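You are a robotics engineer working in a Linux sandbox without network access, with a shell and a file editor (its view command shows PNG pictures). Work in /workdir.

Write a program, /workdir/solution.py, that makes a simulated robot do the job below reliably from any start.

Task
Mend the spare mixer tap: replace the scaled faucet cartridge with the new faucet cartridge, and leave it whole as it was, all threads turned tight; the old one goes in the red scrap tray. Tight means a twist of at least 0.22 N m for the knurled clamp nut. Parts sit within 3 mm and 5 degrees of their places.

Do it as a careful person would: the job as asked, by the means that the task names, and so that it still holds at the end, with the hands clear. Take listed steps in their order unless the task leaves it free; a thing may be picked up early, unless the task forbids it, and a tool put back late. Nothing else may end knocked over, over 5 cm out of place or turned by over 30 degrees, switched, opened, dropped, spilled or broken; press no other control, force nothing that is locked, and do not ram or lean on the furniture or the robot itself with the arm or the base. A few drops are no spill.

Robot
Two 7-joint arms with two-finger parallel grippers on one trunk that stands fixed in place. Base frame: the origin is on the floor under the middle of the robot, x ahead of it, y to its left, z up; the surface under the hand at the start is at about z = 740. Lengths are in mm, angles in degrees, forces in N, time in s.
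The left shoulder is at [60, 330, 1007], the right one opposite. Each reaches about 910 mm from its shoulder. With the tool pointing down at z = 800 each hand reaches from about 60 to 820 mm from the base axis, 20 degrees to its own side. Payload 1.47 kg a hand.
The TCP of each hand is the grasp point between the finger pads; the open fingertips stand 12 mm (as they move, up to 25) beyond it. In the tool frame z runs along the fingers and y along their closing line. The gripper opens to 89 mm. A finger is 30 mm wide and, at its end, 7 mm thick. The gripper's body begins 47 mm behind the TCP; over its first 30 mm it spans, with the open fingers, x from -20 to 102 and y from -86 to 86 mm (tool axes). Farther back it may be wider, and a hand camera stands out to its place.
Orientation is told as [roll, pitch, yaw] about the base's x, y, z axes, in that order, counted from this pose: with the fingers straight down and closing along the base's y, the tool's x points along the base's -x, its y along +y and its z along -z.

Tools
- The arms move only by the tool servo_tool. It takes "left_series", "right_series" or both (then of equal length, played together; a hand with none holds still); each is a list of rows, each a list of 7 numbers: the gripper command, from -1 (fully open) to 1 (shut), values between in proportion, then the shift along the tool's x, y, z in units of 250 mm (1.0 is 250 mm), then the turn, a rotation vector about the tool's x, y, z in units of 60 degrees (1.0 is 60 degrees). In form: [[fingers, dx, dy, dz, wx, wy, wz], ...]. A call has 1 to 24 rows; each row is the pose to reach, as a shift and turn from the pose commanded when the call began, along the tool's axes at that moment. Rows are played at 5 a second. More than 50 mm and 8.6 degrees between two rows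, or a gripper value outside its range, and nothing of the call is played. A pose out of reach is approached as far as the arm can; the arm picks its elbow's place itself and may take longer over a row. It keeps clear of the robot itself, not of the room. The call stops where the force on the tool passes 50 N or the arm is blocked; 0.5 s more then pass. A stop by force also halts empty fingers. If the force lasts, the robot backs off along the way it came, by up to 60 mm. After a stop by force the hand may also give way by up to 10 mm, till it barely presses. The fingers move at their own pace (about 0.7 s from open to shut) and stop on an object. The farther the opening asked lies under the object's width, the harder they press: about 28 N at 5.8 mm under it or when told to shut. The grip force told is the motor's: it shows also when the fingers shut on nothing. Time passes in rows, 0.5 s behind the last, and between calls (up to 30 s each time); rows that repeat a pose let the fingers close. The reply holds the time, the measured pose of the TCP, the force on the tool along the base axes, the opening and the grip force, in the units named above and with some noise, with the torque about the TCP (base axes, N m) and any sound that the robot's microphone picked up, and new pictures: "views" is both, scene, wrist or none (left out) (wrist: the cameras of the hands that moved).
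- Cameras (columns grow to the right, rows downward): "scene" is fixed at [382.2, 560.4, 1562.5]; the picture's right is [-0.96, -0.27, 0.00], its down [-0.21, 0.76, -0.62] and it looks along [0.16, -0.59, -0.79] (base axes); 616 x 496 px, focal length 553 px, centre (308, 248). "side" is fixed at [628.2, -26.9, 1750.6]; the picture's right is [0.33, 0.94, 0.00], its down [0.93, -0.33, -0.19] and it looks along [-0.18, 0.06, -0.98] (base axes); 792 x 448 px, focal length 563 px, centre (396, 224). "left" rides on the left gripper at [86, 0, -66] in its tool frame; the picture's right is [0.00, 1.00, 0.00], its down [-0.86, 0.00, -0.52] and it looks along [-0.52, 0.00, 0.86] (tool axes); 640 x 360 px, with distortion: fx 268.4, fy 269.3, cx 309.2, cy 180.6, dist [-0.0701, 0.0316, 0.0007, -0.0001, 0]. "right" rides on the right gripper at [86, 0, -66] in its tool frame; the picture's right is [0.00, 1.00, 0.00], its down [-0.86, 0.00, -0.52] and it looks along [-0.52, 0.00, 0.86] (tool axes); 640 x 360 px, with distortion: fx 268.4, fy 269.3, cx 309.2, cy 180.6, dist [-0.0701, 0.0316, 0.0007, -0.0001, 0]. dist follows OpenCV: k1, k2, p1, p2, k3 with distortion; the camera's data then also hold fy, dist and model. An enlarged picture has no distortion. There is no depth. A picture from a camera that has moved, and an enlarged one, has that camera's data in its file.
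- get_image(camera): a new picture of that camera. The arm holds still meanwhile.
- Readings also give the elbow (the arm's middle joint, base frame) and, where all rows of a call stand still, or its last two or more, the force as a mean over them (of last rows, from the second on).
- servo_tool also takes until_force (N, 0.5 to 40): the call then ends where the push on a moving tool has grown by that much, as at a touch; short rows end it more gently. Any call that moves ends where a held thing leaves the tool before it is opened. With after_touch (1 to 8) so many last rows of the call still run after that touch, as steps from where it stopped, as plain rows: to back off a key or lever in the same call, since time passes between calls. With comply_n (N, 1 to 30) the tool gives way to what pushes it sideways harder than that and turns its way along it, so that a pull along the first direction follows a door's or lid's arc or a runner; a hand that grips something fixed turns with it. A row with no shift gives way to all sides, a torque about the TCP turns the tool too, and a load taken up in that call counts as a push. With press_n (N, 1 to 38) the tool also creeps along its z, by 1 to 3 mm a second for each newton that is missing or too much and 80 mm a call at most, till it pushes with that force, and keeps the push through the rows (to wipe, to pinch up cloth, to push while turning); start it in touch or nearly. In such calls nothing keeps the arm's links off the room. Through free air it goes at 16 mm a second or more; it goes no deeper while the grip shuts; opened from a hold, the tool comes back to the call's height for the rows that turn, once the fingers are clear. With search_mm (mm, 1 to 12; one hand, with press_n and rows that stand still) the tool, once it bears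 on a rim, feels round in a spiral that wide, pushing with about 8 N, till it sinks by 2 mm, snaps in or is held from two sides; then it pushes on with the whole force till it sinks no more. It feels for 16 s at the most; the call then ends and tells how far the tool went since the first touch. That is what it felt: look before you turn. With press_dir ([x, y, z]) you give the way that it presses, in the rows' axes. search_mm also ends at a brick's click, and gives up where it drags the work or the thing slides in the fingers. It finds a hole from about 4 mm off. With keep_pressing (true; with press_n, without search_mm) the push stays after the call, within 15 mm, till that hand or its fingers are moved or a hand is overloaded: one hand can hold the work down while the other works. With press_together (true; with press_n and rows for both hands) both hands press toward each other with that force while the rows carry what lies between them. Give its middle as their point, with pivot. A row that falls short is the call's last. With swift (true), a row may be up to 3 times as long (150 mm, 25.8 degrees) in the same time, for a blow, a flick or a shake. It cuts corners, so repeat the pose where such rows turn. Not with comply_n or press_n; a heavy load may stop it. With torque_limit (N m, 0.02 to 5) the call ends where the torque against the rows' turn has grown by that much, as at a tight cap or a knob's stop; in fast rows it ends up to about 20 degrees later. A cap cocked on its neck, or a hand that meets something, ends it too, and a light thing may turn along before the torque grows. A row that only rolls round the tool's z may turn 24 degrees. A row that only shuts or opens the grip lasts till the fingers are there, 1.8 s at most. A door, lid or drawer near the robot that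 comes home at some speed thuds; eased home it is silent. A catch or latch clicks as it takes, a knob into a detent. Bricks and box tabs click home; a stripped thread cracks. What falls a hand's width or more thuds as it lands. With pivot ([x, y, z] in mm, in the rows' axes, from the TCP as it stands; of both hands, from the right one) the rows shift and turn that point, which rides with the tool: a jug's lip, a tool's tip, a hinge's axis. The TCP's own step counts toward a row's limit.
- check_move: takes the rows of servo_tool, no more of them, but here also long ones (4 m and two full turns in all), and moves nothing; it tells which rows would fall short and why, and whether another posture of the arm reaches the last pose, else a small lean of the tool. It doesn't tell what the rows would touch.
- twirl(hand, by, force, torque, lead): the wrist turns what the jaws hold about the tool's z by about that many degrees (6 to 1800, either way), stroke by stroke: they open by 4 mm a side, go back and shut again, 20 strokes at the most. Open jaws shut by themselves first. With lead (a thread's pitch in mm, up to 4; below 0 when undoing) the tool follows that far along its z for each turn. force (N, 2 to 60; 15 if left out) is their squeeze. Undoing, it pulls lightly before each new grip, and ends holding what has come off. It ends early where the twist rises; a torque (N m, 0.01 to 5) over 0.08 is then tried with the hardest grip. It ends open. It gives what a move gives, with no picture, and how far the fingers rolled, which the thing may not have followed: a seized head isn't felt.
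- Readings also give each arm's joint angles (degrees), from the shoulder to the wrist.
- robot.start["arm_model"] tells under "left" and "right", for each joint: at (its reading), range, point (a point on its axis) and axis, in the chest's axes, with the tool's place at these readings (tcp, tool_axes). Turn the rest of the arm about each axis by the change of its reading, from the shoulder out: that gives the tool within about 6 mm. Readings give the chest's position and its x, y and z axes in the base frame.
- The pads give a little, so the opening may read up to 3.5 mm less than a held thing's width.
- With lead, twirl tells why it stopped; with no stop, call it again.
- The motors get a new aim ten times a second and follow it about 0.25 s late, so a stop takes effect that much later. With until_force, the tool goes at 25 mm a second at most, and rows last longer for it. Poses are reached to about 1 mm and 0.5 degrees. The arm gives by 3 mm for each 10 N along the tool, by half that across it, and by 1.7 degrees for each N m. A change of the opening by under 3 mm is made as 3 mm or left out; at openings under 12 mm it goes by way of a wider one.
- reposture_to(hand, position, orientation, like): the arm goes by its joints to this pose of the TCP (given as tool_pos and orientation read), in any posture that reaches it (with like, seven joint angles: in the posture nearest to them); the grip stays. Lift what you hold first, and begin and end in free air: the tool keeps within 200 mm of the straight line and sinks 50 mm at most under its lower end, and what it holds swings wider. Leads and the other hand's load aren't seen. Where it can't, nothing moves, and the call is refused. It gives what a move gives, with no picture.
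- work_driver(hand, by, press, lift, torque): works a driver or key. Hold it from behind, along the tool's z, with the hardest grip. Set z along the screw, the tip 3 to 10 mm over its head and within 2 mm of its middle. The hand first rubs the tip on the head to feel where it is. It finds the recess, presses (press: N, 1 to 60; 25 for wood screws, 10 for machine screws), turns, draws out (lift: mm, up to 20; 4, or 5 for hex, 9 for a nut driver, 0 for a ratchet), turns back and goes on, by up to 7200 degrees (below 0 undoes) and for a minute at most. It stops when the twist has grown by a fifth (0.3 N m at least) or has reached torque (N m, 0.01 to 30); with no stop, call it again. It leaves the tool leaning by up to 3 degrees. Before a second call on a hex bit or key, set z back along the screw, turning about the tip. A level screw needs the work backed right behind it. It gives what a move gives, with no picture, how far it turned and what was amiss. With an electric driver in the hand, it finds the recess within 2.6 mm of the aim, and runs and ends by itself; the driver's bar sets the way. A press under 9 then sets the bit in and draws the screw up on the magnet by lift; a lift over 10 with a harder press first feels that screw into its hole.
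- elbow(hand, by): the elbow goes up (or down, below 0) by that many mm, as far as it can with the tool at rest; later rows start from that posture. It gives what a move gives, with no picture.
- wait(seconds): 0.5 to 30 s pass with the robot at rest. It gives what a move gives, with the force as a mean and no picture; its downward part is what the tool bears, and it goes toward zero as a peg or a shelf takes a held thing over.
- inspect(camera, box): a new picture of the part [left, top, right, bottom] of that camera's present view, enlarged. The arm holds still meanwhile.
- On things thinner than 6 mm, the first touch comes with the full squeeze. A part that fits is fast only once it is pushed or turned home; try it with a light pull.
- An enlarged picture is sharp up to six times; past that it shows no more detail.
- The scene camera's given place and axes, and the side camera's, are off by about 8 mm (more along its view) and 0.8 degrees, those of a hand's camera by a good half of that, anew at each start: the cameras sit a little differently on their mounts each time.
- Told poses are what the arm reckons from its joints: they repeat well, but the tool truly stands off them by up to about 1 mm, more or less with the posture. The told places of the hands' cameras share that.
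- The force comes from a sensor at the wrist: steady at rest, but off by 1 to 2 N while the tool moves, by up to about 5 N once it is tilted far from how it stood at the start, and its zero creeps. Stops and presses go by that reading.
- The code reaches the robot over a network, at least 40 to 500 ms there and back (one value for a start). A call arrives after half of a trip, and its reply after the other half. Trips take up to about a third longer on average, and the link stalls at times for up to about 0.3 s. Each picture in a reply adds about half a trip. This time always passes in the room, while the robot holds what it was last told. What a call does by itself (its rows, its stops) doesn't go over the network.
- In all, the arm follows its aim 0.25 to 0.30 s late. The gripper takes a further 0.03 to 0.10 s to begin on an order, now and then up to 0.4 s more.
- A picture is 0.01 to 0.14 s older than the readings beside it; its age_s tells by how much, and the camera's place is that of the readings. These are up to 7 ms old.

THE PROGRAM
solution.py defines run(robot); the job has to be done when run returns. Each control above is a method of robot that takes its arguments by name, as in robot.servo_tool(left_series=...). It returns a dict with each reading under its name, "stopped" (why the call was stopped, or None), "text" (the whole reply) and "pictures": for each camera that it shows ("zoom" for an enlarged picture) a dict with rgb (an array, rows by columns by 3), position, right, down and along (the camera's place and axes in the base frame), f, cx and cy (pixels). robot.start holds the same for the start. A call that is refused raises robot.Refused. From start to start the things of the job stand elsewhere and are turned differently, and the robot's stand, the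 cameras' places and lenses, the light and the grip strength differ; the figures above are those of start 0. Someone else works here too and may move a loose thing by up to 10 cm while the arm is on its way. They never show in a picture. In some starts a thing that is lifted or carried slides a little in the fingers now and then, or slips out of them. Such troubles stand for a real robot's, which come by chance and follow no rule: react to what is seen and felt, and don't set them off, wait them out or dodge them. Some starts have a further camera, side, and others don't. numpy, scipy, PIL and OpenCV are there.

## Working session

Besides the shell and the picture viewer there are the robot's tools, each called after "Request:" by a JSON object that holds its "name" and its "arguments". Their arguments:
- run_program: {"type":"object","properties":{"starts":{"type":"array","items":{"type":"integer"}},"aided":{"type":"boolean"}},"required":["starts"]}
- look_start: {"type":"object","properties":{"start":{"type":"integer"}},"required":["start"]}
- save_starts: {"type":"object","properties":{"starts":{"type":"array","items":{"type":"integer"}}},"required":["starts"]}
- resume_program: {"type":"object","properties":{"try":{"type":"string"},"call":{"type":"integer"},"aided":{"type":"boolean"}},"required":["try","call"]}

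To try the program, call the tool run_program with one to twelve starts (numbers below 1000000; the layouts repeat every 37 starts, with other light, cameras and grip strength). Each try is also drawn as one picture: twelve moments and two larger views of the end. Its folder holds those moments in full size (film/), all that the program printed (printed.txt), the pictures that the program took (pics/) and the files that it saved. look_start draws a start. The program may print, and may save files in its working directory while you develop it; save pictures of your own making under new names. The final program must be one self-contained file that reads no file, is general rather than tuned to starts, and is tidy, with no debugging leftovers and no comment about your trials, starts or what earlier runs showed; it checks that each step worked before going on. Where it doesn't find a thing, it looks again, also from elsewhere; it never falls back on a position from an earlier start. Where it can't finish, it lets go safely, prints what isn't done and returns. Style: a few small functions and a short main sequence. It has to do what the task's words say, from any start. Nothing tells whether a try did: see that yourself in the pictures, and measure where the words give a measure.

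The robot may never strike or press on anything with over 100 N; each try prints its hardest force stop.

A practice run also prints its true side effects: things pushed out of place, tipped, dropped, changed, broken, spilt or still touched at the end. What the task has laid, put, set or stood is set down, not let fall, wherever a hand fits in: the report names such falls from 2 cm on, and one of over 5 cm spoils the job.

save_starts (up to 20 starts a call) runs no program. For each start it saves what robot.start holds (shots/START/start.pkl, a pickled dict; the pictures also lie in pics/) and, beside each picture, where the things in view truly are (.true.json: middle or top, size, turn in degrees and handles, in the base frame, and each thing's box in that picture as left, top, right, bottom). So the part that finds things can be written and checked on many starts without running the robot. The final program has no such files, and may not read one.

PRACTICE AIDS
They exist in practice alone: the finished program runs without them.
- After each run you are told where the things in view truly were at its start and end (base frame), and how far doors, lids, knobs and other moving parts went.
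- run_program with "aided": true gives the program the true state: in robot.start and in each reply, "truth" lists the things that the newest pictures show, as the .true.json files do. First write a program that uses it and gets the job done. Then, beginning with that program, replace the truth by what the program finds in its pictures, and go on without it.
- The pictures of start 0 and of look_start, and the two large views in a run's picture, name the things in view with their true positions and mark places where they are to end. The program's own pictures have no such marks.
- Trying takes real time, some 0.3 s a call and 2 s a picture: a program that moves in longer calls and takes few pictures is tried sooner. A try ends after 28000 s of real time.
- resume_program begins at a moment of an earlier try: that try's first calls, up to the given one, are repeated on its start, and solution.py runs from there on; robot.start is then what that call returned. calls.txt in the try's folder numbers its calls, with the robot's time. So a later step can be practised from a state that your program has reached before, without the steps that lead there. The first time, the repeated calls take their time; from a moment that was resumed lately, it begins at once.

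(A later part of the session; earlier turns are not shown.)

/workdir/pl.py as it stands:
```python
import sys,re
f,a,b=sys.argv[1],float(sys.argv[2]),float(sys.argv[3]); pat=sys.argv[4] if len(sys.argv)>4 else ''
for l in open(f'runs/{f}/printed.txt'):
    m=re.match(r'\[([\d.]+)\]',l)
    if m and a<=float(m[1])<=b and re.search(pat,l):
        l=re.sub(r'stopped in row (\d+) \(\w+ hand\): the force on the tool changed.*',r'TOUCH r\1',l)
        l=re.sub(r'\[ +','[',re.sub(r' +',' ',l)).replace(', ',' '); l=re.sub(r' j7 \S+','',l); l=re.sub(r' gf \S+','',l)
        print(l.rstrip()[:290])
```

```bash
cd /workdir && python3 pl.py 008_start2 0 600 "screw|tighten|press|feel|heard|seat|insert" | cut -c1-230; grep -n "^ *nut " runs/008_start2/printed.txt | cut -c1-200
```

```text
[25.1] pop r [608. -119.7 943.1] [0.2 -0.1 -0.3] F[0. 0.1 -1. ] M[-0.01 -0.01 -0.01] gap 34.7 | lever [34. 0.5 9. ] yaw -90 tilt 0 heard: pop
[40.6] jaws r [607.8 -120.3 876.7] [0.0 0.0 0.0] F[-0.1 0. 0.1] M[0.01 0.01 0. ] gap 54.1 heard: pop
[189.3] insert r [608.2 -119.8 908.8] [0.1 -0.2 -0.2] F[0.7 0. 0.7] M[0.06 -0.02 -0.01] gap 9.9 | new [-0.7 0.7 40.8] yaw -90 tilt 0 TOUCH r11
[213.7] seat r [608.3 -119.9 884.4] [-0.1 -0.2 0.1] F[0.2 0. 0.2] M[-0.04 0.04 -0.02] gap 47.2 | nut [0.4 -0.1 16.4] yaw 30 tilt 0 TOUCH r9
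[217.4] screw r [608.3 -119.5 883.3] [0.0 -0.1 59.7] F[2.1 1.7 2.3] M[-0.02 0.03 0.01] gap 47.2 | nut [0.6 0. 16.3] yaw 30 tilt 0
[228.9] screw r [608.3 -119.5 882.1] [-0.1 0.1 59.8] F[0. 3.4 0.5] M[-0.13 0.05 0.02] gap 47.2 | nut [0.6 0. 17.1] yaw 90 tilt 0
[239.6] screw r [608.4 -119.4 881.8] [0.0 0.2 59.7] F[1.5 -0.1 0.4] M[0.06 -0.17 -0.04] gap 47.2 | nut [0.7 0. 17.8] yaw 150 tilt 0
[252.5] screw r [608.3 -119.8 881.7] [-0.1 0.0 -150.1] F[1.6 -1.4 0. ] M[-0.05 -0.05 -0.05] gap 47.2 | nut [0.1 -0.8 17.7] yaw -150 tilt 0
[254.8] screw r [608.2 -119.8 881.5] [0.1 0.2 170.5] F[1.1 -1.7 0. ] M[0.54 -0.17 -0.02] gap 47.2 | nut [-0.4 -0.8 18.5] yaw -150 tilt 0 stopped in row 8 (right hand): the torque grew by the amount asked; the commanded pose is now
[255.9] screw r [608.2 -119.8 881.4] [0.2 0.2 169.3] F[-0.2 -2.1 1.8] M[-0.28 0.17 -0.26] gap 47.2 | nut [-0.4 -0.8 18.4] yaw -150 tilt 0 stopped in row 2 (right hand): the torque grew by the amount asked; the commanded pose is no
[257.0] screw r [608.2 -119.8 881.3] [0.2 0.2 168.0] F[-1.1 -2.2 0.5] M[0.51 -0.12 -0.18] gap 47.2 | nut [-0.4 -0.8 18.3] yaw -150 tilt 0 stopped in row 2 (right hand): the torque grew by the amount asked; the commanded pose is no
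[258.1] screw r [608.2 -119.8 881.3] [0.2 0.2 167.1] F[-0.8 -1.6 0.5] M[0.5 -0.13 -0.3 ] gap 47.2 | nut [-0.4 -0.8 18.3] yaw -150 tilt 0 stopped in row 2 (right hand): the torque grew by the amount asked; the commanded pose is now
[259.2] screw r [608.2 -119.8 881.2] [0.1 0.3 165.8] F[0.9 1.4 0.3] M[-0.45 0.15 -0.27] gap 47.2 | nut [-0.5 -0.8 18.2] yaw -150 tilt 0 stopped in row 2 (right hand): the torque grew by the amount asked; the commanded pose is now 
[260.4] screw r [608.3 -119.8 881.1] [0.1 0.3 165.0] F[-0.9 -2. 1.1] M[0.19 0.06 -0.4 ] gap 47.2 | nut [-0.6 -0.7 18.1] yaw -150 tilt 0 stopped in row 2 (right hand): the torque grew by the amount asked; the commanded pose is now 
[261.5] screw r [608.3 -119.9 881. ] [0.1 0.3 164.0] F[0.1 -0.4 0.4] M[0.6 -0.18 -0.2 ] gap 47.2 | nut [-0.6 -0.8 18. ] yaw -150 tilt 0 stopped in row 2 (right hand): the torque grew by the amount asked; the commanded pose is now 
[262.6] screw r [608.5 -119.9 880.9] [0.1 0.3 163.0] F[0.1 0.4 0.1] M[0.12 -0.07 -0.46] gap 47.2 | nut [-0.8 -0.7 17.9] yaw -150 tilt 0 stopped in row 2 (right hand): the torque grew by the amount asked; the commanded pose is now 
[263.6] screw r [607.9 -119.7 881. ] [0.1 0.3 162.3] F[-2.6 -1.7 0.6] M[0.56 -0.12 -0.35] gap 47.2 | nut [-0.2 -0.7 18. ] yaw -150 tilt 0 stopped in row 2 (right hand): the torque grew by the amount asked; the commanded pose is no
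[264.7] screw r [608.8 -120. 880.9] [0.1 0.3 161.5] F[-0.5 -1.8 0.4] M[0.5 -0.1 -0.4] gap 47.2 | nut [-1.2 -0.7 17.9] yaw -150 tilt 0 stopped in row 2 (right hand): the torque grew by the amount asked; the commanded pose is now th
[265.8] screw r [607.4 -119.6 880.9] [0.1 0.4 161.1] F[-1.4 1.6 0.4] M[-0.43 0.15 -0.23] gap 47.2 | nut [0.2 -0.8 17.9] yaw -150 tilt 0 stopped in row 2 (right hand): the torque grew by the amount asked; the commanded pose is now 
[266.9] screw r [608.4 -120.1 880.9] [0.0 0.4 160.4] F[3.3 2.6 0.1] M[-0.43 0.05 -0.13] gap 47.2 | nut [-0.9 -0.9 17.9] yaw -150 tilt 0 stopped in row 2 (right hand): the torque grew by the amount asked; the commanded pose is now 
[267.9] screw r [607.9 -119.8 880.8] [0.1 0.4 160.1] F[-1.9 -1.5 2. ] M[-0.29 0.2 -0.17] gap 47.2 | nut [-0.3 -0.8 17.8] yaw -150 tilt 0 stopped in row 2 (right hand): the torque grew by the amount asked; the commanded pose is now
[269.0] screw r [608.3 -120. 880.8] [0.1 0.4 159.3] F[-0.5 -0.9 0.2] M[0.43 -0.03 -0.33] gap 47.7 | nut [-0.8 -0.9 17.8] yaw -151 tilt 0 stopped in row 2 (right hand): the torque grew by the amount asked; the commanded pose is now
[270.1] screw r [607.4 -119.6 880.7] [0.0 0.3 158.5] F[-0.9 -0.9 -0.2] M[0.63 -0.15 -0.16] gap 47.2 | nut [0.2 -0.8 17.7] yaw -150 tilt 0 stopped in row 2 (right hand): the torque grew by the amount asked; the commanded pose is no
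[271.1] screw r [608.4 -119.9 880.7] [0.1 0.3 158.2] F[2.2 1.1 0. ] M[-0.36 0.17 -0.16] gap 47.2 | nut [-0.8 -0.7 17.7] yaw -150 tilt 0 stopped in row 2 (right hand): the torque grew by the amount asked; the commanded pose is now 
[272.1] screw r [607.2 -119.4 880.6] [0.1 0.4 158.2] F[-1.5 -1.4 -0.2] M[0.58 -0.17 -0.06] gap 47.2 | nut [0.5 -0.7 17.6] yaw -150 tilt 0 stopped in row 2 (right hand): the torque grew by the amount asked; the commanded pose is no
[273.1] screw r [607.8 -119.9 880.7] [-0.1 0.3 158.0] F[2.4 1.8 0.3] M[-0.48 0.17 -0.18] gap 47.2 | nut [0.1 0. 17.7] yaw -150 tilt 0 stopped in row 2 (right hand): the torque grew by the amount asked; the commanded pose is now th
[274.2] screw r [607.6 -119.7 880.7] [0.1 0.4 157.8] F[0.8 1.6 0.1] M[-0.45 0.23 -0.1 ] gap 47.2 | nut [0.4 0.1 17.7] yaw -150 tilt 0 stopped in row 2 (right hand): the torque grew by the amount asked; the commanded pose is now th
[275.2] screw r [607.4 -119.7 880.7] [0.0 0.4 157.6] F[-2.3 -3. 2. ] M[0.31 -0.03 -0.12] gap 47.2 | nut [0.5 0. 17.7] yaw -150 tilt 0 stopped in row 2 (right hand): the torque grew by the amount asked; the commanded pose is now th
[276.3] screw r [607.6 -119.7 880.6] [0.1 0.3 157.4] F[-0.8 -2. 2.3] M[-0.12 0.27 -0.1 ] gap 47.2 | nut [0.4 0.1 17.6] yaw -149 tilt 0 stopped in row 2 (right hand): the torque grew by the amount asked; the commanded pose is now t
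[277.3] screw r [607.8 -119.8 880.6] [0.2 0.4 157.3] F[-1.7 -2.5 1.6] M[0.41 -0.15 -0.05] gap 47.2 | nut [0.1 0. 17.6] yaw -149 tilt 0 stopped in row 2 (right hand): the torque grew by the amount asked; the commanded pose is now t
[278.3] screw r [607.6 -119.7 880.5] [0.2 0.4 157.3] F[-1.8 -1.7 2.3] M[-0.14 0.19 -0.07] gap 47.2 | nut [0.4 0.1 17.5] yaw -149 tilt 0 stopped in row 2 (right hand): the torque grew by the amount asked; the commanded pose is now 
[279.3] screw r [607.8 -119.8 880.4] [0.1 0.4 157.2] F[1.3 1.5 0.2] M[-0.15 -0.05 -0.04] gap 47.2 | nut [0.1 0.1 17.4] yaw -149 tilt 0 stopped in row 2 (right hand): the torque grew by the amount asked; the commanded pose is now t
[280.4] screw r [607.8 -119.8 880.4] [0.1 0.5 157.2] F[-2.1 -2.8 1.8] M[0.36 -0.16 -0.15] gap 47.2 | nut [0.1 0.1 17.4] yaw -149 tilt 0 stopped in row 2 (right hand): the torque grew by the amount asked; the commanded pose is now 
[281.4] screw r [607.5 -119.7 880.3] [0.1 0.5 157.1] F[-1.3 -1.3 1.9] M[-0.39 0.36 -0.03] gap 47.2 | nut [0.4 0.1 17.3] yaw -149 tilt 0 stopped in row 2 (right hand): the torque grew by the amount asked; the commanded pose is now 
[282.4] screw r [607.7 -119.8 880.3] [0.1 0.4 157.3] F[0.8 0.5 0.8] M[-0.45 0.31 0.14] gap 47.2 | nut [0.2 0. 17.3] yaw -149 tilt 0 stopped in row 2 (right hand): the torque grew by the amount asked; the commanded pose is now the 
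[284.0] tighten r [607.6 -119.7 880.2] [0.2 0.5 156.5] F[0.9 0.5 0.2] M[0.32 -0.26 0.71] gap 47.7 | nut [0.3 0.1 17.2] yaw -150 tilt 0
[309.9] seat r [608. -119.5 877.5] [-0.1 -0.1 0.1] F[0.1 -0.3 0.5] M[0.02 0.02 0. ] gap 54.1 | dome [0. 0.5 7.5] yaw -90 tilt 0 TOUCH r10
[312.1] press r [608.2 -119.4 877.3] [0.0 -0.4 0.0] F[-0.8 -1.6 10.8] M[0.02 0.11 -0.01] gap 54.1 | dome [-0.7 0.4 7.3] yaw -90 tilt 0
[314.3] press r [608.3 -119.4 877.2] [0.1 -0.5 0.0] F[-2.6 -3. 17. ] M[-0.05 0.13 -0.01] gap 54.1 | dome [-0.6 0.4 7.2] yaw -90 tilt 0
[316.5] press r [608.8 -119.6 872. ] [0.0 -0.6 0.0] F[-3.3 -5.1 22. ] M[-0.17 0.17 -0.04] gap 54.1 | dome [0.8 0.6 3. ] yaw -90 tilt 0 heard: snap
[323.7] feel r [609. -118.7 909. ] [-0.1 -0.1 0.1] F[0.1 -0.5 0.8] M[0.02 0.05 -0.01] gap 28.0 TOUCH r5
[327.9] press r [609.5 -118.5 905.3] [-0.1 -0.6 -0.1] F[-3.8 -5.6 24.5] M[-0.22 0.2 -0.09] gap 40.3
[349.0] seat r [608.1 -118.8 927.1] [-0.1 0.0 -0.4] F[-0.7 -0.7 0.1] M[0.02 0. -0.01] gap 34.7 | lever [33.1 0.6 10.1] yaw -90 tilt 0 TOUCH r5
[354.4] press r [607.9 -118.9 917.1] [-0.2 -0.5 -0.3] F[-2.4 -2.8 10.1] M[-0.07 0.04 0. ] gap 34.7 | lever [33. -0.2 9.8] yaw -90 tilt 0
[356.6] press r [608.2 -118.6 916. ] [0.0 -0.7 -0.4] F[-4.3 -4.6 16.3] M[-0.1 0.07 0. ] gap 34.7 | lever [33.3 0.4 8.6] yaw -90 tilt 0
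[358.8] press r [609.3 -119.1 907.7] [0.1 -0.9 -0.4] F[-1.7 -4.1 18.2] M[-0.01 0.03 0. ] gap 34.4 | lever [34.3 -0.1 1.2] yaw -90 tilt 0 heard: snap
[366.2] feel r [608.6 -119. 940.2] [-0.1 0.2 0.0] F[-0.2 0. 0.4] M[0. -0.02 0. ] gap 0.0 TOUCH r5
[369.8] press r [609.1 -119.4 939.8] [0.1 -0.4 0.0] F[-4. -7.6 29.7] M[-0.2 0.31 0.04] gap 0.0
132:   nut ([608.0, -120.0, 863.0], 7.0, 0) tap ([573.0, -120.0, 807.0], -90.0, 0)
```

```bash
cd /workdir && for s in 1 4 6 7 8 9 10 11 12 14 18; do echo "=== $s"; python3 pl.py 008_start$s 0 900 "screw|tighten" | sed -e 's/stopped in row \([0-9]*\).*/STOP r\1/' | cut -c1-170 | awk '{a[NR]=$0} END{ if (NR>12) {for(i=4;i<=8;i++) print a[i]; print "   ... n=" NR; for(i=NR-3;i<=NR;i++) print a[i]} else for(i=4;i<=NR;i++) print a[i]}'; grep "^ *nut " runs/008_start$s/printed.txt | tail -1| cut -c1-200; done; grep -m1 "torque grew" runs/008_start2/printed.txt
```

```text
=== 1
[203.4] screw r [558.4 -169.5 880.1] [0.0 -0.1 -150.3] F[3.3 0.7 0.3] M[0.49 0.1 -0.03] gap 47.2 | nut [-0.6 0.2 16.1] yaw -150 tilt 0
[205.5] screw r [558.3 -169.9 879.9] [0.0 0.1 172.5] F[-0.9 -1.7 1.3] M[0.51 -0.23 -0.09] gap 47.2 | nut [-0.3 0.1 16.9] yaw -150 tilt 0 STOP r8
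[206.7] screw r [558.3 -170. 879.8] [0.0 0.1 165.3] F[-1.1 -1.2 2. ] M[-0.07 0.14 -0.38] gap 47.2 | nut [-0.3 0.1 16.8] yaw -149 tilt 0 STOP r3
[207.7] screw r [558.3 -170. 879.7] [-0.1 0.2 164.5] F[0.9 2.8 0.3] M[-0.59 0.09 -0.25] gap 47.2 | nut [-0.3 0.1 16.7] yaw -150 tilt 0 STOP r2
[208.7] screw r [558.3 -170. 879.6] [-0.1 0.2 163.5] F[-0.5 0.4 0.6] M[-0.46 0.15 -0.42] gap 47.2 | nut [-0.3 0.1 16.6] yaw -150 tilt 0 STOP r2
   ... n=147
[337.8] screw r [555.7 -169.9 875.6] [0.2 -0.2 123.1] F[-0.9 2.4 1.1] M[-0.26 0.35 -0.22] gap 47.2 | nut [2.5 0. 12.6] yaw -120 tilt 0 STOP r2
[338.7] screw r [556.9 -172.1 875.5] [0.1 -0.2 122.8] F[2.4 -0.1 0.4] M[0.13 -0.51 -0.15] gap 47.2 | nut [0. -0.2 12.5] yaw -120 tilt 0 STOP r2
[339.7] screw r [556.8 -172. 875.4] [0.1 -0.2 122.6] F[-2.5 -0.6 1.6] M[0.25 -0.37 0.13] gap 47.2 | nut [0.2 -0.2 12.4] yaw -120 tilt 0 STOP r2
[341.2] tighten r [556.7 -171.9 875.3] [0.0 -0.1 121.9] F[-3.2 -2.1 3.1] M[0.01 -0.22 0.88] gap 47.5 | nut [0.3 -0.2 12.3] yaw -119 tilt 0
   nut ([557.0, -172.0, 863.0], 3.0, 0) tap ([522.0, -170.0, 807.0], -92.0, 0)
=== 4
[230.1] screw r [658.6 -69.4 880.3] [-0.1 -0.3 -150.2] F[1. -0.8 -0.2] M[0.49 0.06 -0.04] gap 47.2 | nut [-0.7 0.3 16.3] yaw -150 tilt 0
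[232.1] screw r [658.6 -69.5 880. ] [0.1 -0.2 173.0] F[1.4 0.8 -0.2] M[0.06 -0.18 0.04] gap 47.2 | nut [-0.5 0.5 17. ] yaw -150 tilt 0 STOP r8
[233.0] screw r [658.6 -69.5 879.9] [0.1 -0.2 171.4] F[0.5 0.1 0. ] M[0.27 -0.24 0.01] gap 47.2 | nut [-0.5 0.6 16.9] yaw -149 tilt 0 STOP r2
[233.9] screw r [658.6 -69.5 879.9] [0.1 -0.2 169.7] F[-0.8 -0.8 1.2] M[-0.17 0.19 -0.24] gap 47.2 | nut [-0.4 0.6 16.9] yaw -150 tilt 0 STOP r2
[234.8] screw r [658.6 -69.5 879.8] [0.1 -0.2 168.2] F[-1.7 -2.9 1.3] M[0.53 0.01 -0.27] gap 47.2 | nut [-0.4 0.6 16.8] yaw -150 tilt 0 STOP r2
   ... n=16
[239.4] screw r [658.9 -70. 879.3] [0.0 -0.1 162.8] F[1.8 1.1 0. ] M[-0.21 0.16 -0.47] gap 47.2 | nut [-0.8 0.3 16.3] yaw -151 tilt 0 STOP r2
[240.3] screw r [659.1 -70. 879.5] [0.0 0.0 161.5] F[1. -0.3 0.5] M[0.19 -0.02 -0.72] gap 47.6 | nut [-1. 0.3 16.5] yaw -152 tilt 0 STOP r2
[241.2] screw r [658.1 -69.5 879.3] [-0.1 0.1 159.9] F[0.1 -0.9 0. ] M[0.53 -0.25 0.11] gap 47.2 | nut [0. 0.5 16.3] yaw -150 tilt 0 STOP r2
[242.6] tighten r [658. -69.4 879.2] [0.0 0.0 159.1] F[2. 0.2 -0.1] M[-0.19 0.18 0.71] gap 47.6 | nut [0.2 0.6 16.2] yaw -149 tilt 0
   nut ([658.0, -70.0, 863.0], 10.0, 0) tap ([623.0, -70.0, 807.0], -90.0, 0)
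=== 6
[308.4] screw l [657.7 30.3 879.8] [0.0 0.0 149.9] F[0.9 0.1 0. ] M[-0.3 0.17 0.05] gap 47.1 | nut [0.4 0.1 15.8] yaw -90 tilt 0
[311.0] screw l [657.8 30.5 879.5] [0.0 0.2 110.9] F[-2.3 0.9 1.5] M[0.09 -0.23 -0.14] gap 47.1 | nut [0.5 -0. 16.5] yaw -90 tilt 0 STOP r8
[312.4] screw l [657.9 30.5 879.5] [0.0 0.2 109.0] F[-2.3 0.4 1.4] M[0.14 -0.18 -0.19] gap 47.1 | nut [0.4 0.1 16.5] yaw -90 tilt 0 STOP r2
[313.8] screw l [657.8 30.5 879.5] [0.0 0.2 108.4] F[1.4 -0.1 0. ] M[-0.18 -0.09 -0.14] gap 47.1 | nut [0.5 -0. 16.5] yaw -90 tilt 0 STOP r2
[315.1] screw l [657.9 30.5 879.5] [0.0 0.2 107.8] F[-1.8 -0.1 0.1] M[0.08 -0.54 -0.11] gap 47.1 | nut [0.4 0.1 16.5] yaw -90 tilt 0 STOP r2
   ... n=34
[345.4] screw l [658. 30. 878.9] [0.1 1.0 96.2] F[0.3 -0.3 -0.4] M[-0.12 -0.36 0.08] gap 47.5 | nut [-0.3 -0. 15.9] yaw -89 tilt 0 STOP r2
[346.7] screw l [658.1 29.8 879. ] [0.1 1.1 96.0] F[-1.4 -0.5 1.2] M[0.16 0.05 0.04] gap 47.5 | nut [-0.5 0.1 16. ] yaw -89 tilt 0 STOP r2
[348.1] screw l [658.1 29.7 879. ] [0.1 1.1 96.0] F[-1.4 0.1 1.1] M[0.02 -0.11 0.16] gap 47.5 | nut [-0.6 0. 16. ] yaw -89 tilt 0 STOP r2
[349.9] tighten l [658.1 29.8 878.9] [0.1 1.2 95.2] F[0.5 -0.4 -0.1] M[-0.07 -0.32 0.63] gap 47.5 | nut [-0.5 0.1 15.9] yaw -88 tilt 0
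   nut ([658.0, 30.0, 863.0], 7.0, 0) tap ([623.0, 30.0, 807.0], -90.0, 0)
=== 7
=== 8
[224.3] screw r [609.2 -20.3 886.1] [0.1 -0.1 -150.5] F[3.6 0.7 -0.2] M[0.14 0.04 0.03] gap 47.3 | nut [-0.9 -0.9 22.1] yaw -150 tilt 0
[226.4] screw r [609.2 -20.8 886. ] [0.2 0.5 171.5] F[0.7 -1. 0. ] M[0.45 -0.16 -0.09] gap 47.3 | nut [-1.5 -0.7 23. ] yaw -150 tilt 0 STOP r8
[227.3] screw r [609.2 -20.8 886. ] [0.2 0.6 170.0] F[0.7 1. 0. ] M[-0.46 0.1 -0.18] gap 47.3 | nut [-1.6 -0.7 23. ] yaw -149 tilt 0 STOP r2
[228.2] screw r [609.1 -20.8 885.9] [0.2 0.6 169.3] F[-0.4 -1.4 1.5] M[-0.25 0.13 -0.24] gap 47.3 | nut [-1.5 -0.7 22.9] yaw -149 tilt 0 STOP r2
[229.1] screw r [609.1 -20.8 885.9] [0.2 0.6 168.0] F[0.4 1.2 0. ] M[-0.42 0.13 -0.28] gap 47.3 | nut [-1.5 -0.6 22.9] yaw -149 tilt 0 STOP r2
   ... n=23
[239.8] screw r [607.7 -20.4 885.3] [0.2 0.7 157.7] F[0.5 2.8 0.1] M[0.06 -0.11 -0.09] gap 47.3 | nut [-0.1 -0.6 22.3] yaw -150 tilt 0 STOP r2
[240.7] screw r [607.8 -20.4 885.3] [0.3 0.8 157.3] F[1.3 3.1 0. ] M[-0.37 0.16 -0.14] gap 47.3 | nut [-0.3 -0.6 22.3] yaw -149 tilt 0 STOP r2
[241.5] screw r [607.8 -20.5 885.2] [0.1 0.8 157.1] F[-0.4 -0.2 0. ] M[0.54 -0.36 0.15] gap 47.3 | nut [-0.3 -0.6 22.2] yaw -149 tilt 0 STOP r2
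[242.9] tighten r [607.8 -20.4 885.1] [0.2 0.8 156.5] F[1.8 2. 0.3] M[-0.26 0.11 0.56] gap 47.5 | nut [-0.3 -0.5 22.1] yaw -148 tilt 0
   nut ([608.0, -20.0, 863.0], 8.0, 0) tap ([573.0, -20.0, 807.0], -90.0, 0)
=== 9
[247.2] screw r [607.8 -170.3 880.9] [0.1 -0.3 -150.4] F[-2. -2.7 0.6] M[-0.17 0.16 0. ] gap 47.2 | nut [0.4 -0.2 16.9] yaw -150 tilt 0
[249.3] screw r [607.7 -170.1 880.6] [0.3 -0.1 173.5] F[-1.7 -2. 0.2] M[0.5 -0.22 -0.04] gap 47.2 | nut [0.3 -0.2 17.6] yaw -150 tilt 0 STOP r8
[250.6] screw r [607.7 -170. 880.5] [0.3 -0.1 168.2] F[-2.3 -2. 1.4] M[0.35 -0.06 -0.24] gap 47.2 | nut [0.3 -0.2 17.5] yaw -150 tilt 0 STOP r3
[251.6] screw r [607.8 -170. 880.5] [0.3 -0.1 167.2] F[-2. -2.1 0.9] M[0.22 0.01 -0.33] gap 47.2 | nut [0.2 -0.1 17.5] yaw -150 tilt 0 STOP r2
[252.7] screw r [607.7 -170.1 880.4] [0.2 0.0 166.8] F[-0.5 1. -0.4] M[0.27 -0.29 -0.16] gap 47.2 | nut [0.3 -0.2 17.4] yaw -150 tilt 0 STOP r2
   ... n=55
[297.8] screw r [607.2 -169.9 877.6] [0.0 0.7 155.8] F[0.8 0.6 0. ] M[-0.35 0.3 -0.12] gap 47.2 | nut [0.6 -0.2 14.6] yaw -150 tilt 0 STOP r2
[298.8] screw r [607.1 -169.8 877.6] [0.1 0.7 155.6] F[-2. -0.8 1.7] M[0.01 0.1 -0.2 ] gap 47.6 | nut [0.7 -0.2 14.6] yaw -150 tilt 0 STOP r2
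[299.8] screw r [607.3 -169.9 877.5] [0.0 0.8 155.6] F[0.1 -1.1 0.3] M[0.49 -0.33 0.12] gap 47.6 | nut [0.5 -0.2 14.5] yaw -150 tilt 0 STOP r2
[301.4] tighten r [607.2 -169.8 877.4] [0.1 0.8 154.8] F[1.2 0.9 -0.1] M[-0.05 -0.03 0.64] gap 47.6 | nut [0.6 -0.2 14.4] yaw -149 tilt 0
   nut ([608.0, -170.0, 863.0], 6.0, 0) tap ([573.0, -170.0, 807.0], -90.0, 0)
=== 10
[233.0] screw l [657.7 30.3 880.4] [-0.1 -0.1 149.8] F[-2.1 3.5 0.8] M[-0.32 0.19 0.03] gap 47.1 | nut [0.4 0.1 16.4] yaw -90 tilt 0
[235.3] screw l [658. 30.4 880.2] [-0.1 -0.4 108.8] F[-0.4 0.2 0.1] M[-0.01 -0.27 -0.17] gap 47.1 | nut [0.5 0.2 17.2] yaw -90 tilt 0 STOP r8
[236.3] screw l [658. 30.4 880.2] [-0.1 -0.4 108.1] F[0.7 0.4 0.2] M[0.03 0.44 -0.26] gap 47.1 | nut [0.5 0.2 17.2] yaw -90 tilt 0 STOP r2
[237.3] screw l [658. 30.4 880.2] [-0.1 -0.4 107.0] F[-0.9 0.4 0.2] M[0.04 -0.44 -0.24] gap 47.1 | nut [0.5 0.1 17.2] yaw -90 tilt 0 STOP r2
[238.3] screw l [658. 30.4 880.2] [-0.1 -0.4 105.9] F[1.3 -0.4 0.3] M[-0.07 -0.26 -0.16] gap 47.1 | nut [0.5 0.1 17.2] yaw -90 tilt 0 STOP r2
   ... n=26
[252.2] screw l [658.1 30. 880. ] [0.1 -0.1 96.2] F[-0.1 0.4 0.8] M[0.12 0.26 0.02] gap 47.1 | nut [0. 0.1 17. ] yaw -90 tilt 0 STOP r2
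[253.1] screw l [658.1 30. 880. ] [0.1 -0.1 96.0] F[0.7 -0.9 0.3] M[-0.07 -0.31 -0.07] gap 47.1 | nut [0. 0.1 17. ] yaw -90 tilt 0 STOP r2
[254.0] screw l [658.1 30. 880. ] [0.1 -0.1 95.9] F[1.5 -1.1 0.3] M[-0.05 -0.18 0.11] gap 47.1 | nut [0. 0.1 17. ] yaw -90 tilt 0 STOP r2
[255.4] tighten l [658.1 30. 879.9] [0.2 -0.2 95.1] F[-2.3 0.6 0.9] M[-0.03 -0.29 0.7 ] gap 47.5 | nut [0.1 0. 16.9] yaw -89 tilt 0
   nut ([658.0, 30.0, 863.0], 6.0, 0) tap ([623.0, 30.0, 807.0], -90.0, 0)
=== 11
[251.8] screw r [608.7 -169.7 881.6] [0.1 -0.2 -150.3] F[2.3 -3.7 0.3] M[0.37 0.32 0. ] gap 47.2 | nut [-0.2 -1. 17.6] yaw -150 tilt 0
[254.1] screw r [608.6 -170. 881.3] [0.3 0.2 171.6] F[-1. -3.4 0.3] M[0.47 -0.1 -0.11] gap 47.2 | nut [-0.8 -1. 18.3] yaw -150 tilt 0 STOP r8
[255.3] screw r [608.6 -170. 881.3] [0.4 0.2 169.4] F[-1.1 -2.7 1.2] M[0.29 0.05 -0.16] gap 47.2 | nut [-0.8 -1. 18.3] yaw -149 tilt 0 STOP r2
[256.4] screw r [608.6 -170. 881.3] [0.3 0.2 168.8] F[-0.7 -1.6 0.4] M[0.46 -0.15 -0.05] gap 47.2 | nut [-0.8 -1. 18.3] yaw -150 tilt 0 STOP r2
[257.4] screw r [608.6 -170. 881.2] [0.3 0.2 167.9] F[0.2 0.1 0.8] M[-0.4 0.19 -0.22] gap 47.2 | nut [-0.9 -0.9 18.2] yaw -150 tilt 0 STOP r2
   ... n=124
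[375.7] screw r [610.4 -174.5 875.3] [0.1 0.7 147.9] F[-1.1 -0.9 1.9] M[-0.03 0.2 0.08] gap 47.5 | nut [-4.4 -0.3 12.2] yaw -149 tilt 0 STOP r2
[376.7] screw r [610.5 -174.6 875.2] [0.2 0.6 147.8] F[0.3 -0.6 1.5] M[-0.12 0.29 -0.01] gap 47.5 | nut [-4.5 -0.4 12.2] yaw -149 tilt 0 STOP r2
[377.8] screw r [610.6 -174.6 875.2] [0.2 0.4 147.7] F[-1.1 -1.1 2. ] M[0.04 0.13 0.13] gap 47.5 | nut [-4.5 -0.3 12.2] yaw -149 tilt 0 STOP r2
[379.4] tighten r [610.4 -174.6 875.1] [0.0 0.3 146.8] F[0.4 -0.7 0.8] M[-0.29 0.45 0.46] gap 47.5 | nut [-4.3 -0.3 12.1] yaw -148 tilt 0
   nut ([607.0, -172.0, 863.0], -1.0, 0) tap ([572.0, -170.0, 807.0], -93.0, 0)
=== 12
[223.4] screw r [558.1 -169.9 880.4] [0.0 0.0 -150.1] F[2.1 3. 0.4] M[0.31 0.17 0.03] gap 47.4 | nut [-0.1 0. 16.4] yaw -150 tilt 0
[225.8] screw r [558.1 -170. 880.2] [0.0 0.0 171.0] F[0.8 2.1 1.1] M[-0.4 0.16 -0.16] gap 47.4 | nut [-0.1 0. 17.2] yaw -150 tilt 0 STOP r8
[227.1] screw r [558.1 -170. 880.1] [-0.1 0.0 166.2] F[-0.4 0.6 1.3] M[-0.42 0.26 -0.31] gap 47.4 | nut [-0.1 0.1 17.1] yaw -150 tilt 0 STOP r3
[228.2] screw r [558.1 -170. 880. ] [-0.1 0.0 165.2] F[0.4 0.9 0.3] M[0.44 -0.22 -0.09] gap 47.4 | nut [-0.1 0.1 17. ] yaw -150 tilt 0 STOP r2
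[229.3] screw r [558.1 -170. 879.9] [-0.1 0.0 164.4] F[-1.5 -2.4 1.7] M[0.41 -0.03 -0.36] gap 47.4 | nut [-0.1 0.1 16.9] yaw -149 tilt 0 STOP r2
   ... n=25
[245.1] screw r [557.3 -169.6 878.7] [0.1 0.2 156.2] F[-1.6 -2.4 1.9] M[0.53 -0.2 0.05] gap 47.4 | nut [0.7 0.1 15.7] yaw -149 tilt 0 STOP r2
[246.2] screw r [557.5 -169.8 878.6] [-0.1 0.4 156.0] F[1. -0.2 0.7] M[-0.07 0.03 0.01] gap 47.7 | nut [0.4 0. 15.6] yaw -149 tilt 0 STOP r2
[247.4] screw r [557.1 -169.5 878.5] [0.0 0.4 156.1] F[-0.5 -0.6 0.3] M[0.61 -0.31 0.16] gap 47.4 | nut [0.9 0.1 15.5] yaw -149 tilt 0 STOP r2
[249.0] tighten r [557. -169.5 878.4] [0.1 0.4 155.2] F[-0.1 -0.6 1.6] M[-0.29 0.31 0.64] gap 47.7 | nut [1. 0. 15.4] yaw -148 tilt 0
   nut ([558.0, -170.0, 863.0], 7.0, 0) tap ([523.0, -170.0, 807.0], -90.0, 0)
=== 14
=== 18
[258.6] screw r [659.1 -169.7 879.8] [-0.2 0.2 -150.4] F[5.1 5.6 0.6] M[-0.35 -0.16 0.04] gap 47.1 | nut [-1.2 -0.2 15.8] yaw -150 tilt 0
[260.9] screw r [659. -170.5 879.6] [-0.2 0.1 169.5] F[1.3 4.4 0.4] M[-0.32 -0.13 -0.05] gap 47.1 | nut [-1.1 -0.3 16.6] yaw -150 tilt 0 STOP r8
[262.0] screw r [659. -170.6 879.5] [-0.2 0.1 168.5] F[-2.1 -0.6 1.8] M[0.11 0.11 -0.25] gap 47.1 | nut [-1.1 -0.3 16.5] yaw -150 tilt 0 STOP r2
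[263.0] screw r [659. -170.6 879.5] [-0.2 0.1 167.9] F[0.8 3.4 -0.3] M[-0.28 -0.17 -0.13] gap 47.1 | nut [-1.1 -0.3 16.5] yaw -150 tilt 0 STOP r2
[264.1] screw r [659. -170.6 879.4] [-0.2 0.1 166.8] F[0.9 3. -0.1] M[-0.6 0.19 -0.31] gap 47.1 | nut [-1.1 -0.3 16.4] yaw -150 tilt 0 STOP r2
   ... n=53
[307.5] screw r [659.7 -170.9 877.6] [-0.2 1.2 154.7] F[-0.4 0.3 -0.1] M[0.07 -0.16 -0.02] gap 47.5 | nut [-2.2 -0. 14.6] yaw -149 tilt 0 STOP r2
[308.6] screw r [659.5 -170.9 877.5] [-0.1 1.2 154.6] F[-0.7 0.9 1.4] M[-0.3 0.14 0.01] gap 47.5 | nut [-2. -0.1 14.5] yaw -149 tilt 0 STOP r2
[309.6] screw r [659.8 -171. 877.5] [0.0 1.2 154.6] F[0.6 0.1 0.3] M[0.08 -0.12 0.13] gap 47.5 | nut [-2.4 -0.1 14.5] yaw -149 tilt 0 STOP r2
[311.2] tighten r [659.7 -171. 877.4] [0.0 1.3 153.8] F[0.2 0.5 0.9] M[-0.39 0.29 0.52] gap 47.5 | nut [-2.3 -0.1 14.4] yaw -148 tilt 0
   nut ([658.0, -170.0, 863.0], 6.0, 0) tap ([622.0, -170.0, 807.0], -90.0, 0)
[254.8] screw r [ 608.2 -119.8  881.5] [0.1, 0.2, 170.5] F[ 1.1 -1.7  0. ] M[ 0.54 -0.17 -0.02] gap 47.2 gf 27.9 j7 58.4 | nut [-0.4 -0.8 18.5] yaw -150 tilt 0 stopped in row 8 (right hand): the torque grew by the amount asked; the commanded pose is now the measured one
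```

```bash
cd /workdir && for s in 1 12 7 14; do echo "=== $s"; grep -n "worker\|spots\|LOST\|CANNOT\|MOVED AWAY" runs/008_start$s/printed.txt | cut -c1-260;  python3 pl.py 008_start$s 0 900 "old" | cut -c1-260 | head -14; done
```

```text
=== 1
1:worker right 173.49336827534694 {'new': ([576.0, -382.0, 784.0], 80.0, 0), 'dome': ([558.0, -170.0, 869.0], -90.0, 0), 'lever': ([524.0, -170.0, 906.0], -90.0, 0), 'tray': ([568.0, 120.0, 752.0], -90.0, 0), 'tap': ([523.0, -170.0, 807.0], -90.0, 0)}
10:spots [431. -45.] [array([ 393., -290.]), array([388.,  55.]), array([ 393., -390.]), array([528.,   0.]), array([ 393., -490.])]
267:LOST lever ([465.0, -24.0, 762.0], 96.0, 166)
269:CANNOT lever ([465.0, -21.0, 760.0], 96.0, 177)
[107.7] pop r [557.7 -170.3 949.3] [0.0 -0.1 0.0] F[-0.3 0. -0.2] M[-0.01 -0.05 -0.01] gap 10.1 | old [-1.2 0.3 40.3] yaw -90 tilt 0
[111.0] carry r [566.2 56.8 899.8] [-0.1 0.0 -0.1] F[-0.4 -0.3 -0.1] M[0.03 -0.07 0. ] gap 10.1 | old [-0.8 0.3 40.8] yaw -90 tilt 0 right hand out of reach approached as far as the arm can: row 8 (row 8: joint 1 at its end (1 is at the shoulder); short by 31.
[112.1] touch r [566.8 57.9 896. ] [-0.1 0.0 0.0] F[-0.4 0. 0. ] M[-0.01 -0.07 0. ] gap 10.1 | old [-1.2 0.2 40. ] yaw -90 tilt 0 right hand out of reach approached as far as the arm can: row 2 (row 2: joint 1 at its end (1 is at the shoulder); short by 4.0 mm
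[113.2] touch r [566.5 59. 893. ] [-0.1 0.0 0.0] F[-0.5 -0.3 0.1] M[0.05 -0.07 0.01] gap 10.1 | old [-1.5 0.1 41. ] yaw -90 tilt 0
[114.6] jaws r [567.4 59.2 893.2] [-0.1 0.0 -0.5] F[-0.3 -0.4 0.4] M[0.06 -0.04 0.01] gap 35.3 | old [-3.1 -53. 128.3] yaw 174 tilt 90
=== 12
1:worker right 173.49336827534694 {'new': ([605.0, -345.0, 784.0], 24.0, 0), 'dome': ([558.0, -170.0, 869.0], -90.0, 0), 'lever': ([524.0, -170.0, 906.0], -90.0, 0), 'tray': ([568.0, 120.0, 752.0], -90.0, 0), 'tap': ([523.0, -170.0, 807.0], -90.0, 0)}
10:spots [431. -45.] [array([ 393., -290.]), array([388.,  55.]), array([ 393., -390.]), array([528.,   0.]), array([ 393., -490.]), array([ 508., -460.])]
[121.3] pop r [557.8 -169.7 949. ] [0.1 -0.1 0.0] F[0.1 0. -0.3] M[0. 0.02 0.01] gap 10.0 | old [-1.1 0.6 41. ] yaw -90 tilt 0
[125.2] carry r [566.7 58.2 899.6] [0.1 -0.1 0.0] F[0. -0.5 -0.6] M[0.06 0. 0.01] gap 10.0 | old [-1.2 -0.3 40.6] yaw -90 tilt 0 right hand out of reach approached as far as the arm can: row 8 (row 8: joint 1 at its end (1 is at the shoulder); short by 30.0 mm
[126.4] touch r [567.7 58. 896.6] [0.1 -0.1 -0.5] F[-0.1 -0.3 -0.5] M[0.04 0.01 0.02] gap 10.0 | old [-1.2 -0.1 40.6] yaw -90 tilt 0 right hand out of reach approached as far as the arm can: row 2 (row 2: joint 1 at its end (1 is at the shoulder); short by 5.0
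[127.6] touch r [567.7 58.8 893.4] [0.1 -0.1 -0.5] F[0.3 -0.1 -0.4] M[0. 0.05 0.01] gap 10.0 | old [-1.2 0.1 40.4] yaw -90 tilt 0
[129.0] jaws r [567.7 58.9 893.5] [0.1 -0.1 -0.4] F[0.1 -0.1 0.2] M[0. 0.03 0.02] gap 35.1 | old [-1.4 -53.1 127.4] yaw 9 tilt 90
=== 7
1:worker right 109.70562705598127 {'new': ([497.0, -329.0, 784.0], -36.0, 0), 'dome': ([608.0, -120.0, 869.0], -90.0, 0), 'lever': ([574.0, -120.0, 906.0], -90.0, 0), 'tray': ([618.0, 170.0, 752.0], -90.0, 0), 'tap': ([573.0, -120.0, 807.0], -90.0, 0)}
10:spots [481.   5.] [array([438., 105.]), array([578.,  50.]), array([ 443., -440.])]
59:CANNOT old ([503.0, 50.0, 767.0], -90.0, 90)
[109.1] pop r [608.3 -119.7 949.4] [0.0 0.0 0.1] F[0.1 0.1 -0.6] M[0. 0.01 0. ] gap 10.1 | old [-1.7 -0.3 41.4] yaw -90 tilt 0
[111.9] carry r [549.6 51.5 840.5] [0.2 -0.1 0.1] F[-1.3 -0.2 4.6] M[-0.07 -0.1 -0.01] gap 10.1 | old [-1.3 -0.6 40.5] yaw -90 tilt 0
[113.0] touch r [549. 50.8 840.4] [0.3 -0.2 0.1] F[-0.6 0. 0.4] M[-0.03 -0.09 0. ] gap 10.1 | old [-0.9 -1. 40.4] yaw -90 tilt 0 TOUCH r2
[114.3] jaws r [548.7 50.1 840.5] [-0.2 0.1 0.1] F[-0.1 -0.1 -0.3] M[0.01 -0.01 0. ] gap 35.3 | old [45.6 0.2 73.6] yaw -90 tilt 90
=== 14
1:worker right 44.48838247462572 {'new': ([653.0, -223.0, 784.0], 9.0, 0), 'dome': ([658.0, -70.0, 869.0], -90.0, 0), 'lever': ([624.0, -70.0, 906.0], -90.0, 0), 'tray': ([668.0, 220.0, 752.0], -90.0, 0), 'tap': ([623.0, -70.0, 807.0], -90.0, 0)}
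10:spots [531.  55.] [array([ 493., -190.]), array([488., 155.]), array([ 493., -290.]), array([ 493., -390.]), array([ 608., -360.])]
54:LOST old ([653.0, -53.0, 887.0], -94.0, 58)
57:CANNOT old ([653.0, -53.0, 887.0], -94.0, 58)
[128.1] pop r [658.3 -69.7 949.3] [0.0 0.0 0.0] F[0. 0.8 -0.7] M[-0.11 -0.01 -0.01] gap 10.0 | old [-0.7 -0.3 52.3] yaw -90 tilt 1
[131.1] carry r [624.1 28.6 937.1] [-0.2 -0.2 -0.1] F[0. 0.5 0.2] M[-0.08 -0.01 0. ] gap 0.0 | old [-28.9 -81.4 50.5] yaw -94 tilt 58 stopped in row 4 (right hand): the held thing left the tool; the commanded pose is now the measured one
```

```bash
cd /workdir && echo == 8; grep -n "worker\|spots\|LOST\|CANNOT\|MOVED AWAY" runs/008_start8/printed.txt | cut -c1-260;  python3 pl.py 008_start8 243 900 | cut -c1-250 | head -24; echo == 18;  grep -n "worker\|spots\|LOST\|CANNOT\|MOVED AWAY" runs/008_start18/printed.txt | cut -c1-260; python3 pl.py 008_start18 350 900 | cut -c1-290 | head -30
```

```text
== 8
1:worker right 66.95883893725318 {'new': ([520.0, -196.0, 784.0], 6.0, 0), 'dome': ([608.0, -20.0, 869.0], -90.0, 0), 'lever': ([574.0, -20.0, 906.0], -90.0, 0), 'tray': ([618.0, 270.0, 752.0], -90.0, 0), 'tap': ([np.float64(573.0), np.float64(-20.0), 807], -9
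10:spots [481. 105.] [array([438., 205.]), array([ 443., -340.]), array([ 558., -310.])]
132:LOST dome ([438.0, 206.0, 764.0], -90.0, 0)
138:LOST dome ([438.0, 206.0, 764.0], -90.0, 0)
144:LOST dome ([438.0, 206.0, 764.0], -90.0, 0)
[244.1] jaws r [607.8 -20.4 885.1] [0.2 0.8 155.4] F[0. -0.1 0. ] M[0.01 -0.02 0. ] gap 70.1 | nut [-0.3 -0.5 22.1] yaw -147 tilt 0
[245.1] go r [607.3 -20.9 934.8] [0.2 0.1 155.5] F[0.1 0. -0.4] M[-0.01 0. -0.01] gap 88.8
[248.3] roll r [607.5 -20.5 935.3] [0.0 0.1 0.6] F[0. -0.1 -0.1] M[0.03 -0.02 -0.01] gap 88.8
[249.7] tofetch r [547.2 61.8 934.5] [-0.1 0.0 0.1] F[0. 0. -0.3] M[0. -0.02 -0.01] gap 88.8 right hand out of reach approached as far as the arm can: row 4 (row 4: joint 1 at its end (1 is at the shoulder); short by 3.0 mm and 0.0 degrees)
[251.2] near r [545.2 64.6 932.9] [0.0 0.0 -0.3] F[-0.1 0. 0.2] M[-0.01 -0.03 0. ] gap 88.8 right hand out of reach approached as far as the arm can: row 1 (row 1: joint 1 at its end (1 is at the shoulder); short by 33.0 mm and 0.0 degrees)
[252.3] down r [543.2 66.6 928.9] [0.0 0.0 -0.3] F[-0.1 -0.2 0. ] M[0.02 -0.04 0. ] gap 88.8 right hand out of reach approached as far as the arm can: row 1 (row 1: joint 1 at its end (1 is at the shoulder); short by 7.0 mm and 0.0 degrees)
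[254.0] jaws r [543. 66.6 928.7] [0.0 0.0 -0.3] F[-0.2 -0.3 0.1] M[0.04 -0.04 0. ] gap 0.0
[255.4] carry r [542.4 68.3 927.7] [0.0 0.0 -0.3] F[0.1 0.1 0.1] M[-0.01 -0.01 0. ] gap 0.0 | dome [105.1 137.2 163.7] yaw -90 tilt 0 right hand out of reach approached as far as the arm can: row 1 (row 1: joint 1 at its end (1 is at the shoulder); s
[256.9] tofetch r [541.7 67.1 935.4] [0.2 -0.1 -0.6] F[-0.1 0. 0.1] M[0.01 -0.02 0. ] gap 88.8 right hand out of reach approached as far as the arm can: row 4 (row 4: joint 1 at its end (1 is at the shoulder); short by 14.0 mm and 0.0 degrees)
[258.2] near r [540.5 69.1 933.5] [0.3 -0.1 -0.5] F[0.1 -0.2 0. ] M[0.03 -0.01 0. ] gap 88.8 right hand out of reach approached as far as the arm can: row 1 (row 1: joint 1 at its end (1 is at the shoulder); short by 32.0 mm and 0.0 degrees)
[259.6] down r [534.7 72.9 926. ] [0.4 -0.4 -0.5] F[0. -0.2 -0.1] M[0.03 -0.01 0. ] gap 88.8 right hand out of reach approached as far as the arm can: row 2 (row 2: joint 1 at its end (1 is at the shoulder); short by 13.0 mm and 0.0 degrees)
[261.2] jaws r [534.8 72.8 926. ] [0.4 -0.4 -0.5] F[0.2 -0.1 -0.1] M[0.02 0.02 -0.01] gap 0.0
[262.6] carry r [534.1 74.7 924.6] [0.4 -0.4 -0.5] F[-0.2 -0.2 0. ] M[0.02 -0.03 -0.01] gap 0.0 | dome [98.4 129.3 160.8] yaw -90 tilt 0 right hand out of reach approached as far as the arm can: row 1 (row 1: joint 1 at its end (1 is at the shoulder)
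[264.0] tofetch r [541. 67.1 935.2] [0.2 -0.3 -0.8] F[-0.2 0.3 0.3] M[-0.03 -0.04 -0.01] gap 88.8 right hand out of reach approached as far as the arm can: row 4 (row 4: joint 1 at its end (1 is at the shoulder); short by 17.0 mm and 0.0 degrees)
[265.4] near r [539.6 68.4 933.5] [0.2 -0.3 -0.8] F[0.1 -0.1 0.1] M[0.02 -0.01 -0.02] gap 88.8 right hand out of reach approached as far as the arm can: row 1 (row 1: joint 1 at its end (1 is at the shoulder); short by 32.0 mm and 0.0 degrees)
[266.5] down r [538.4 69.4 931.4] [0.2 -0.3 -0.8] F[0.2 -0.1 -0.1] M[0.01 0.01 -0.01] gap 88.8 right hand out of reach approached as far as the arm can: row 1 (row 1: joint 1 at its end (1 is at the shoulder); short by 9.0 mm and 0.0 degrees)
[268.2] jaws r [538.5 69.4 931.6] [0.2 -0.2 -0.8] F[0.1 -0.1 -0.1] M[0.01 0. 0. ] gap 0.0
[269.6] carry r [537.9 70.1 931.3] [0.2 -0.3 -0.8] F[0.2 -0.2 -0.1] M[0.03 0.01 -0.01] gap 0.0 | dome [102.7 133.9 167.2] yaw -89 tilt 0 right hand out of reach approached as far as the arm can: row 1 (row 1: joint 1 at its end (1 is at the shoulder)
== 18
1:worker right 77.53033261521318 {'new': ([728.0, -337.0, 784.0], -179.0, 0), 'dome': ([658.0, -170.0, 869.0], -90.0, 0), 'lever': ([624.0, -170.0, 906.0], -90.0, 0), 'tray': ([668.0, 120.0, 752.0], -90.0, 0), 'tap': ([np.float64(623.0), np.float64(-170.0), 80
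10:spots [531. -45.] [array([ 493., -290.]), array([488.,  55.]), array([ 493., -390.]), array([628.,   0.]), array([ 493., -490.]), array([ 608., -340.]), array([ 608., -460.])]
183:LOST lever ([543.0, -54.0, 757.0], -94.0, 19)
189:LOST lever ([543.0, -51.0, 757.0], -96.0, 20)
195:LOST lever ([545.0, -52.0, 757.0], -92.0, 20)
[351.2] jaws r [660.1 -170. 879.5] [0.5 -1.3 -0.1] F[-0.7 0.9 0.1] M[-0.14 -0.1 0. ] gap 79.0 | dome [2.3 -0.1 10.4] yaw -90 tilt 0
[352.4] go r [658.8 -170.1 916.9] [-0.1 0.3 -0.1] F[0.1 0.1 0.2] M[-0.03 0. -0.01] gap 79.0
[354.0] go r [658. -170.7 916.5] [-0.2 0.3 -0.1] F[0.2 0.7 0.1] M[-0.1 0.02 -0.01] gap 27.7
[355.7] feel r [658. -170.2 908.3] [-0.1 0.3 -0.1] F[-0.1 0.9 0.6] M[-0.1 -0.04 0. ] gap 27.7 TOUCH r5
[359.3] press r [659. -168.7 907.9] [-0.2 -0.7 0.0] F[-2.8 -2.3 30.4] M[-0.53 0.26 -0.02] gap 27.0
[360.5] shift r [657.3 -170.1 907.9] [-0.1 -0.1 0.1] F[0.6 1.3 2.1] M[-0.04 0.02 -0.01] gap 28.5 stopped in row 1 (right hand): the held thing left the tool; the commanded pose is now the measured one
[361.7] go r [656.5 -170.3 949.7] [0.2 -0.5 0.1] F[0.3 0.8 0.7] M[-0.13 0.05 0. ] gap 88.5
[365.4] tofetch r [534.2 -45.8 848.5] [-0.2 0.0 0.1] F[0.1 1.2 0.3] M[-0.18 0.02 0. ] gap 88.5
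[367.9] near r [516.3 -46.5 819.8] [0.3 -20.1 -0.1] F[0.2 1.9 0.1] M[-0.26 0.02 -0.1 ] gap 68.4
[370.1] down r [530.7 -46. 777.9] [-0.2 -20.3 0.1] F[-0.1 1.1 -0.3] M[-0.15 -0.04 -0.06] gap 68.4
[372.1] jaws r [530.9 -46.3 777.7] [-0.1 -20.3 0.1] F[0. 0.4 0. ] M[-0.07 0. -0.02] gap 35.3
[375.0] carry r [579.8 -93.9 912.2] [0.0 -8.1 0.0] F[0. 1.4 -0.2] M[-0.21 0. -0.04] gap 0.0 | lever [58.3 39.9 148.5] yaw -94 tilt 19 stopped in row 5 (right hand): the held thing left the tool; the commanded pose is now the measured one
[376.8] tofetch r [574.1 -56. 848.4] [-0.1 -0.1 -0.1] F[-0.1 0.1 0.5] M[-0.01 0. -0.01] gap 88.9
[379.5] near r [556. -54.6 820.1] [0.0 -19.0 -3.9] F[0.1 1.1 -0.2] M[-0.15 0.01 -0.06] gap 68.8
[381.6] down r [567.8 -55.8 787.6] [-1.5 -18.5 -3.9] F[-12.5 -8. 21.8] M[-1.07 0.5 -0.4 ] gap 73.3
[383.4] jaws r [567.8 -53.8 787.8] [-1.3 -18.2 -3.9] F[-1.4 7.3 -6.6] M[0.25 0.15 -0.1 ] gap 50.9 MOVED lever ([543.0 -54.0 757.0] -94.0 19) -> ([546.0 -50.0 762.0] -96.0 6) stops so far: 1 the hardest at 50 N stopped in row 1 (right hand): the force on the tool passed its limit at 50 N (t
[386.7] carry r [653.8 -174. 953.7] [-2.0 0.6 1.1] F[-0.2 0.7 0.4] M[-0.1 -0.05 0. ] gap 0.0 | lever [106.4 131.9 193.3] yaw -97 tilt 20 MOVED new ([659.0 -169.0 868.0] -90.0 0) -> ([656.0 -171.0 868.0] -88.0 0) MOVED dome ([658.0 -170.0 869.0] -90.0 0) -> ([655.0 -172.0 869.0] -88.0 0) MO
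[389.1] tofetch r [574.1 -54.3 847.8] [-0.2 0.2 0.2] F[-0.3 0.4 0.6] M[-0.06 -0.06 0. ] gap 88.9 stops so far: 1 the hardest at 50 N
[391.8] near r [555.8 -53.2 819.6] [-0.2 -20.2 -6.2] F[0.6 1.4 0.2] M[-0.2 0.08 -0.08] gap 68.8 stops so far: 1 the hardest at 50 N
[394.0] down r [568.5 -54.3 788.5] [-1.6 -19.7 -6.0] F[-10.3 -6. 20.2] M[-1.05 0.49 -0.38] gap 73.0 stops so far: 1 the hardest at 50 N
[396.4] jaws r [573.9 -51.3 797.8] [0.4 -20.5 -6.1] F[-3.9 -4.7 32. ] M[-0.3 0.32 -0.03] gap 0.0 MOVED lever ([543.0 -51.0 757.0] -96.0 20) -> ([549.0 -51.0 763.0] -93.0 0) stops so far: 1 the hardest at 50 N
[398.9] carry r [578.1 -65.1 859.1] [0.0 -13.1 -3.1] F[0. 0.7 0.3] M[-0.1 0. -0.03] gap 0.0 | lever [56. 11.3 91.8] yaw -89 tilt 20 stops so far: 1 the hardest at 50 N stopped in row 3 (right hand): the held thing left the tool; the commanded pose is now the measured one
```

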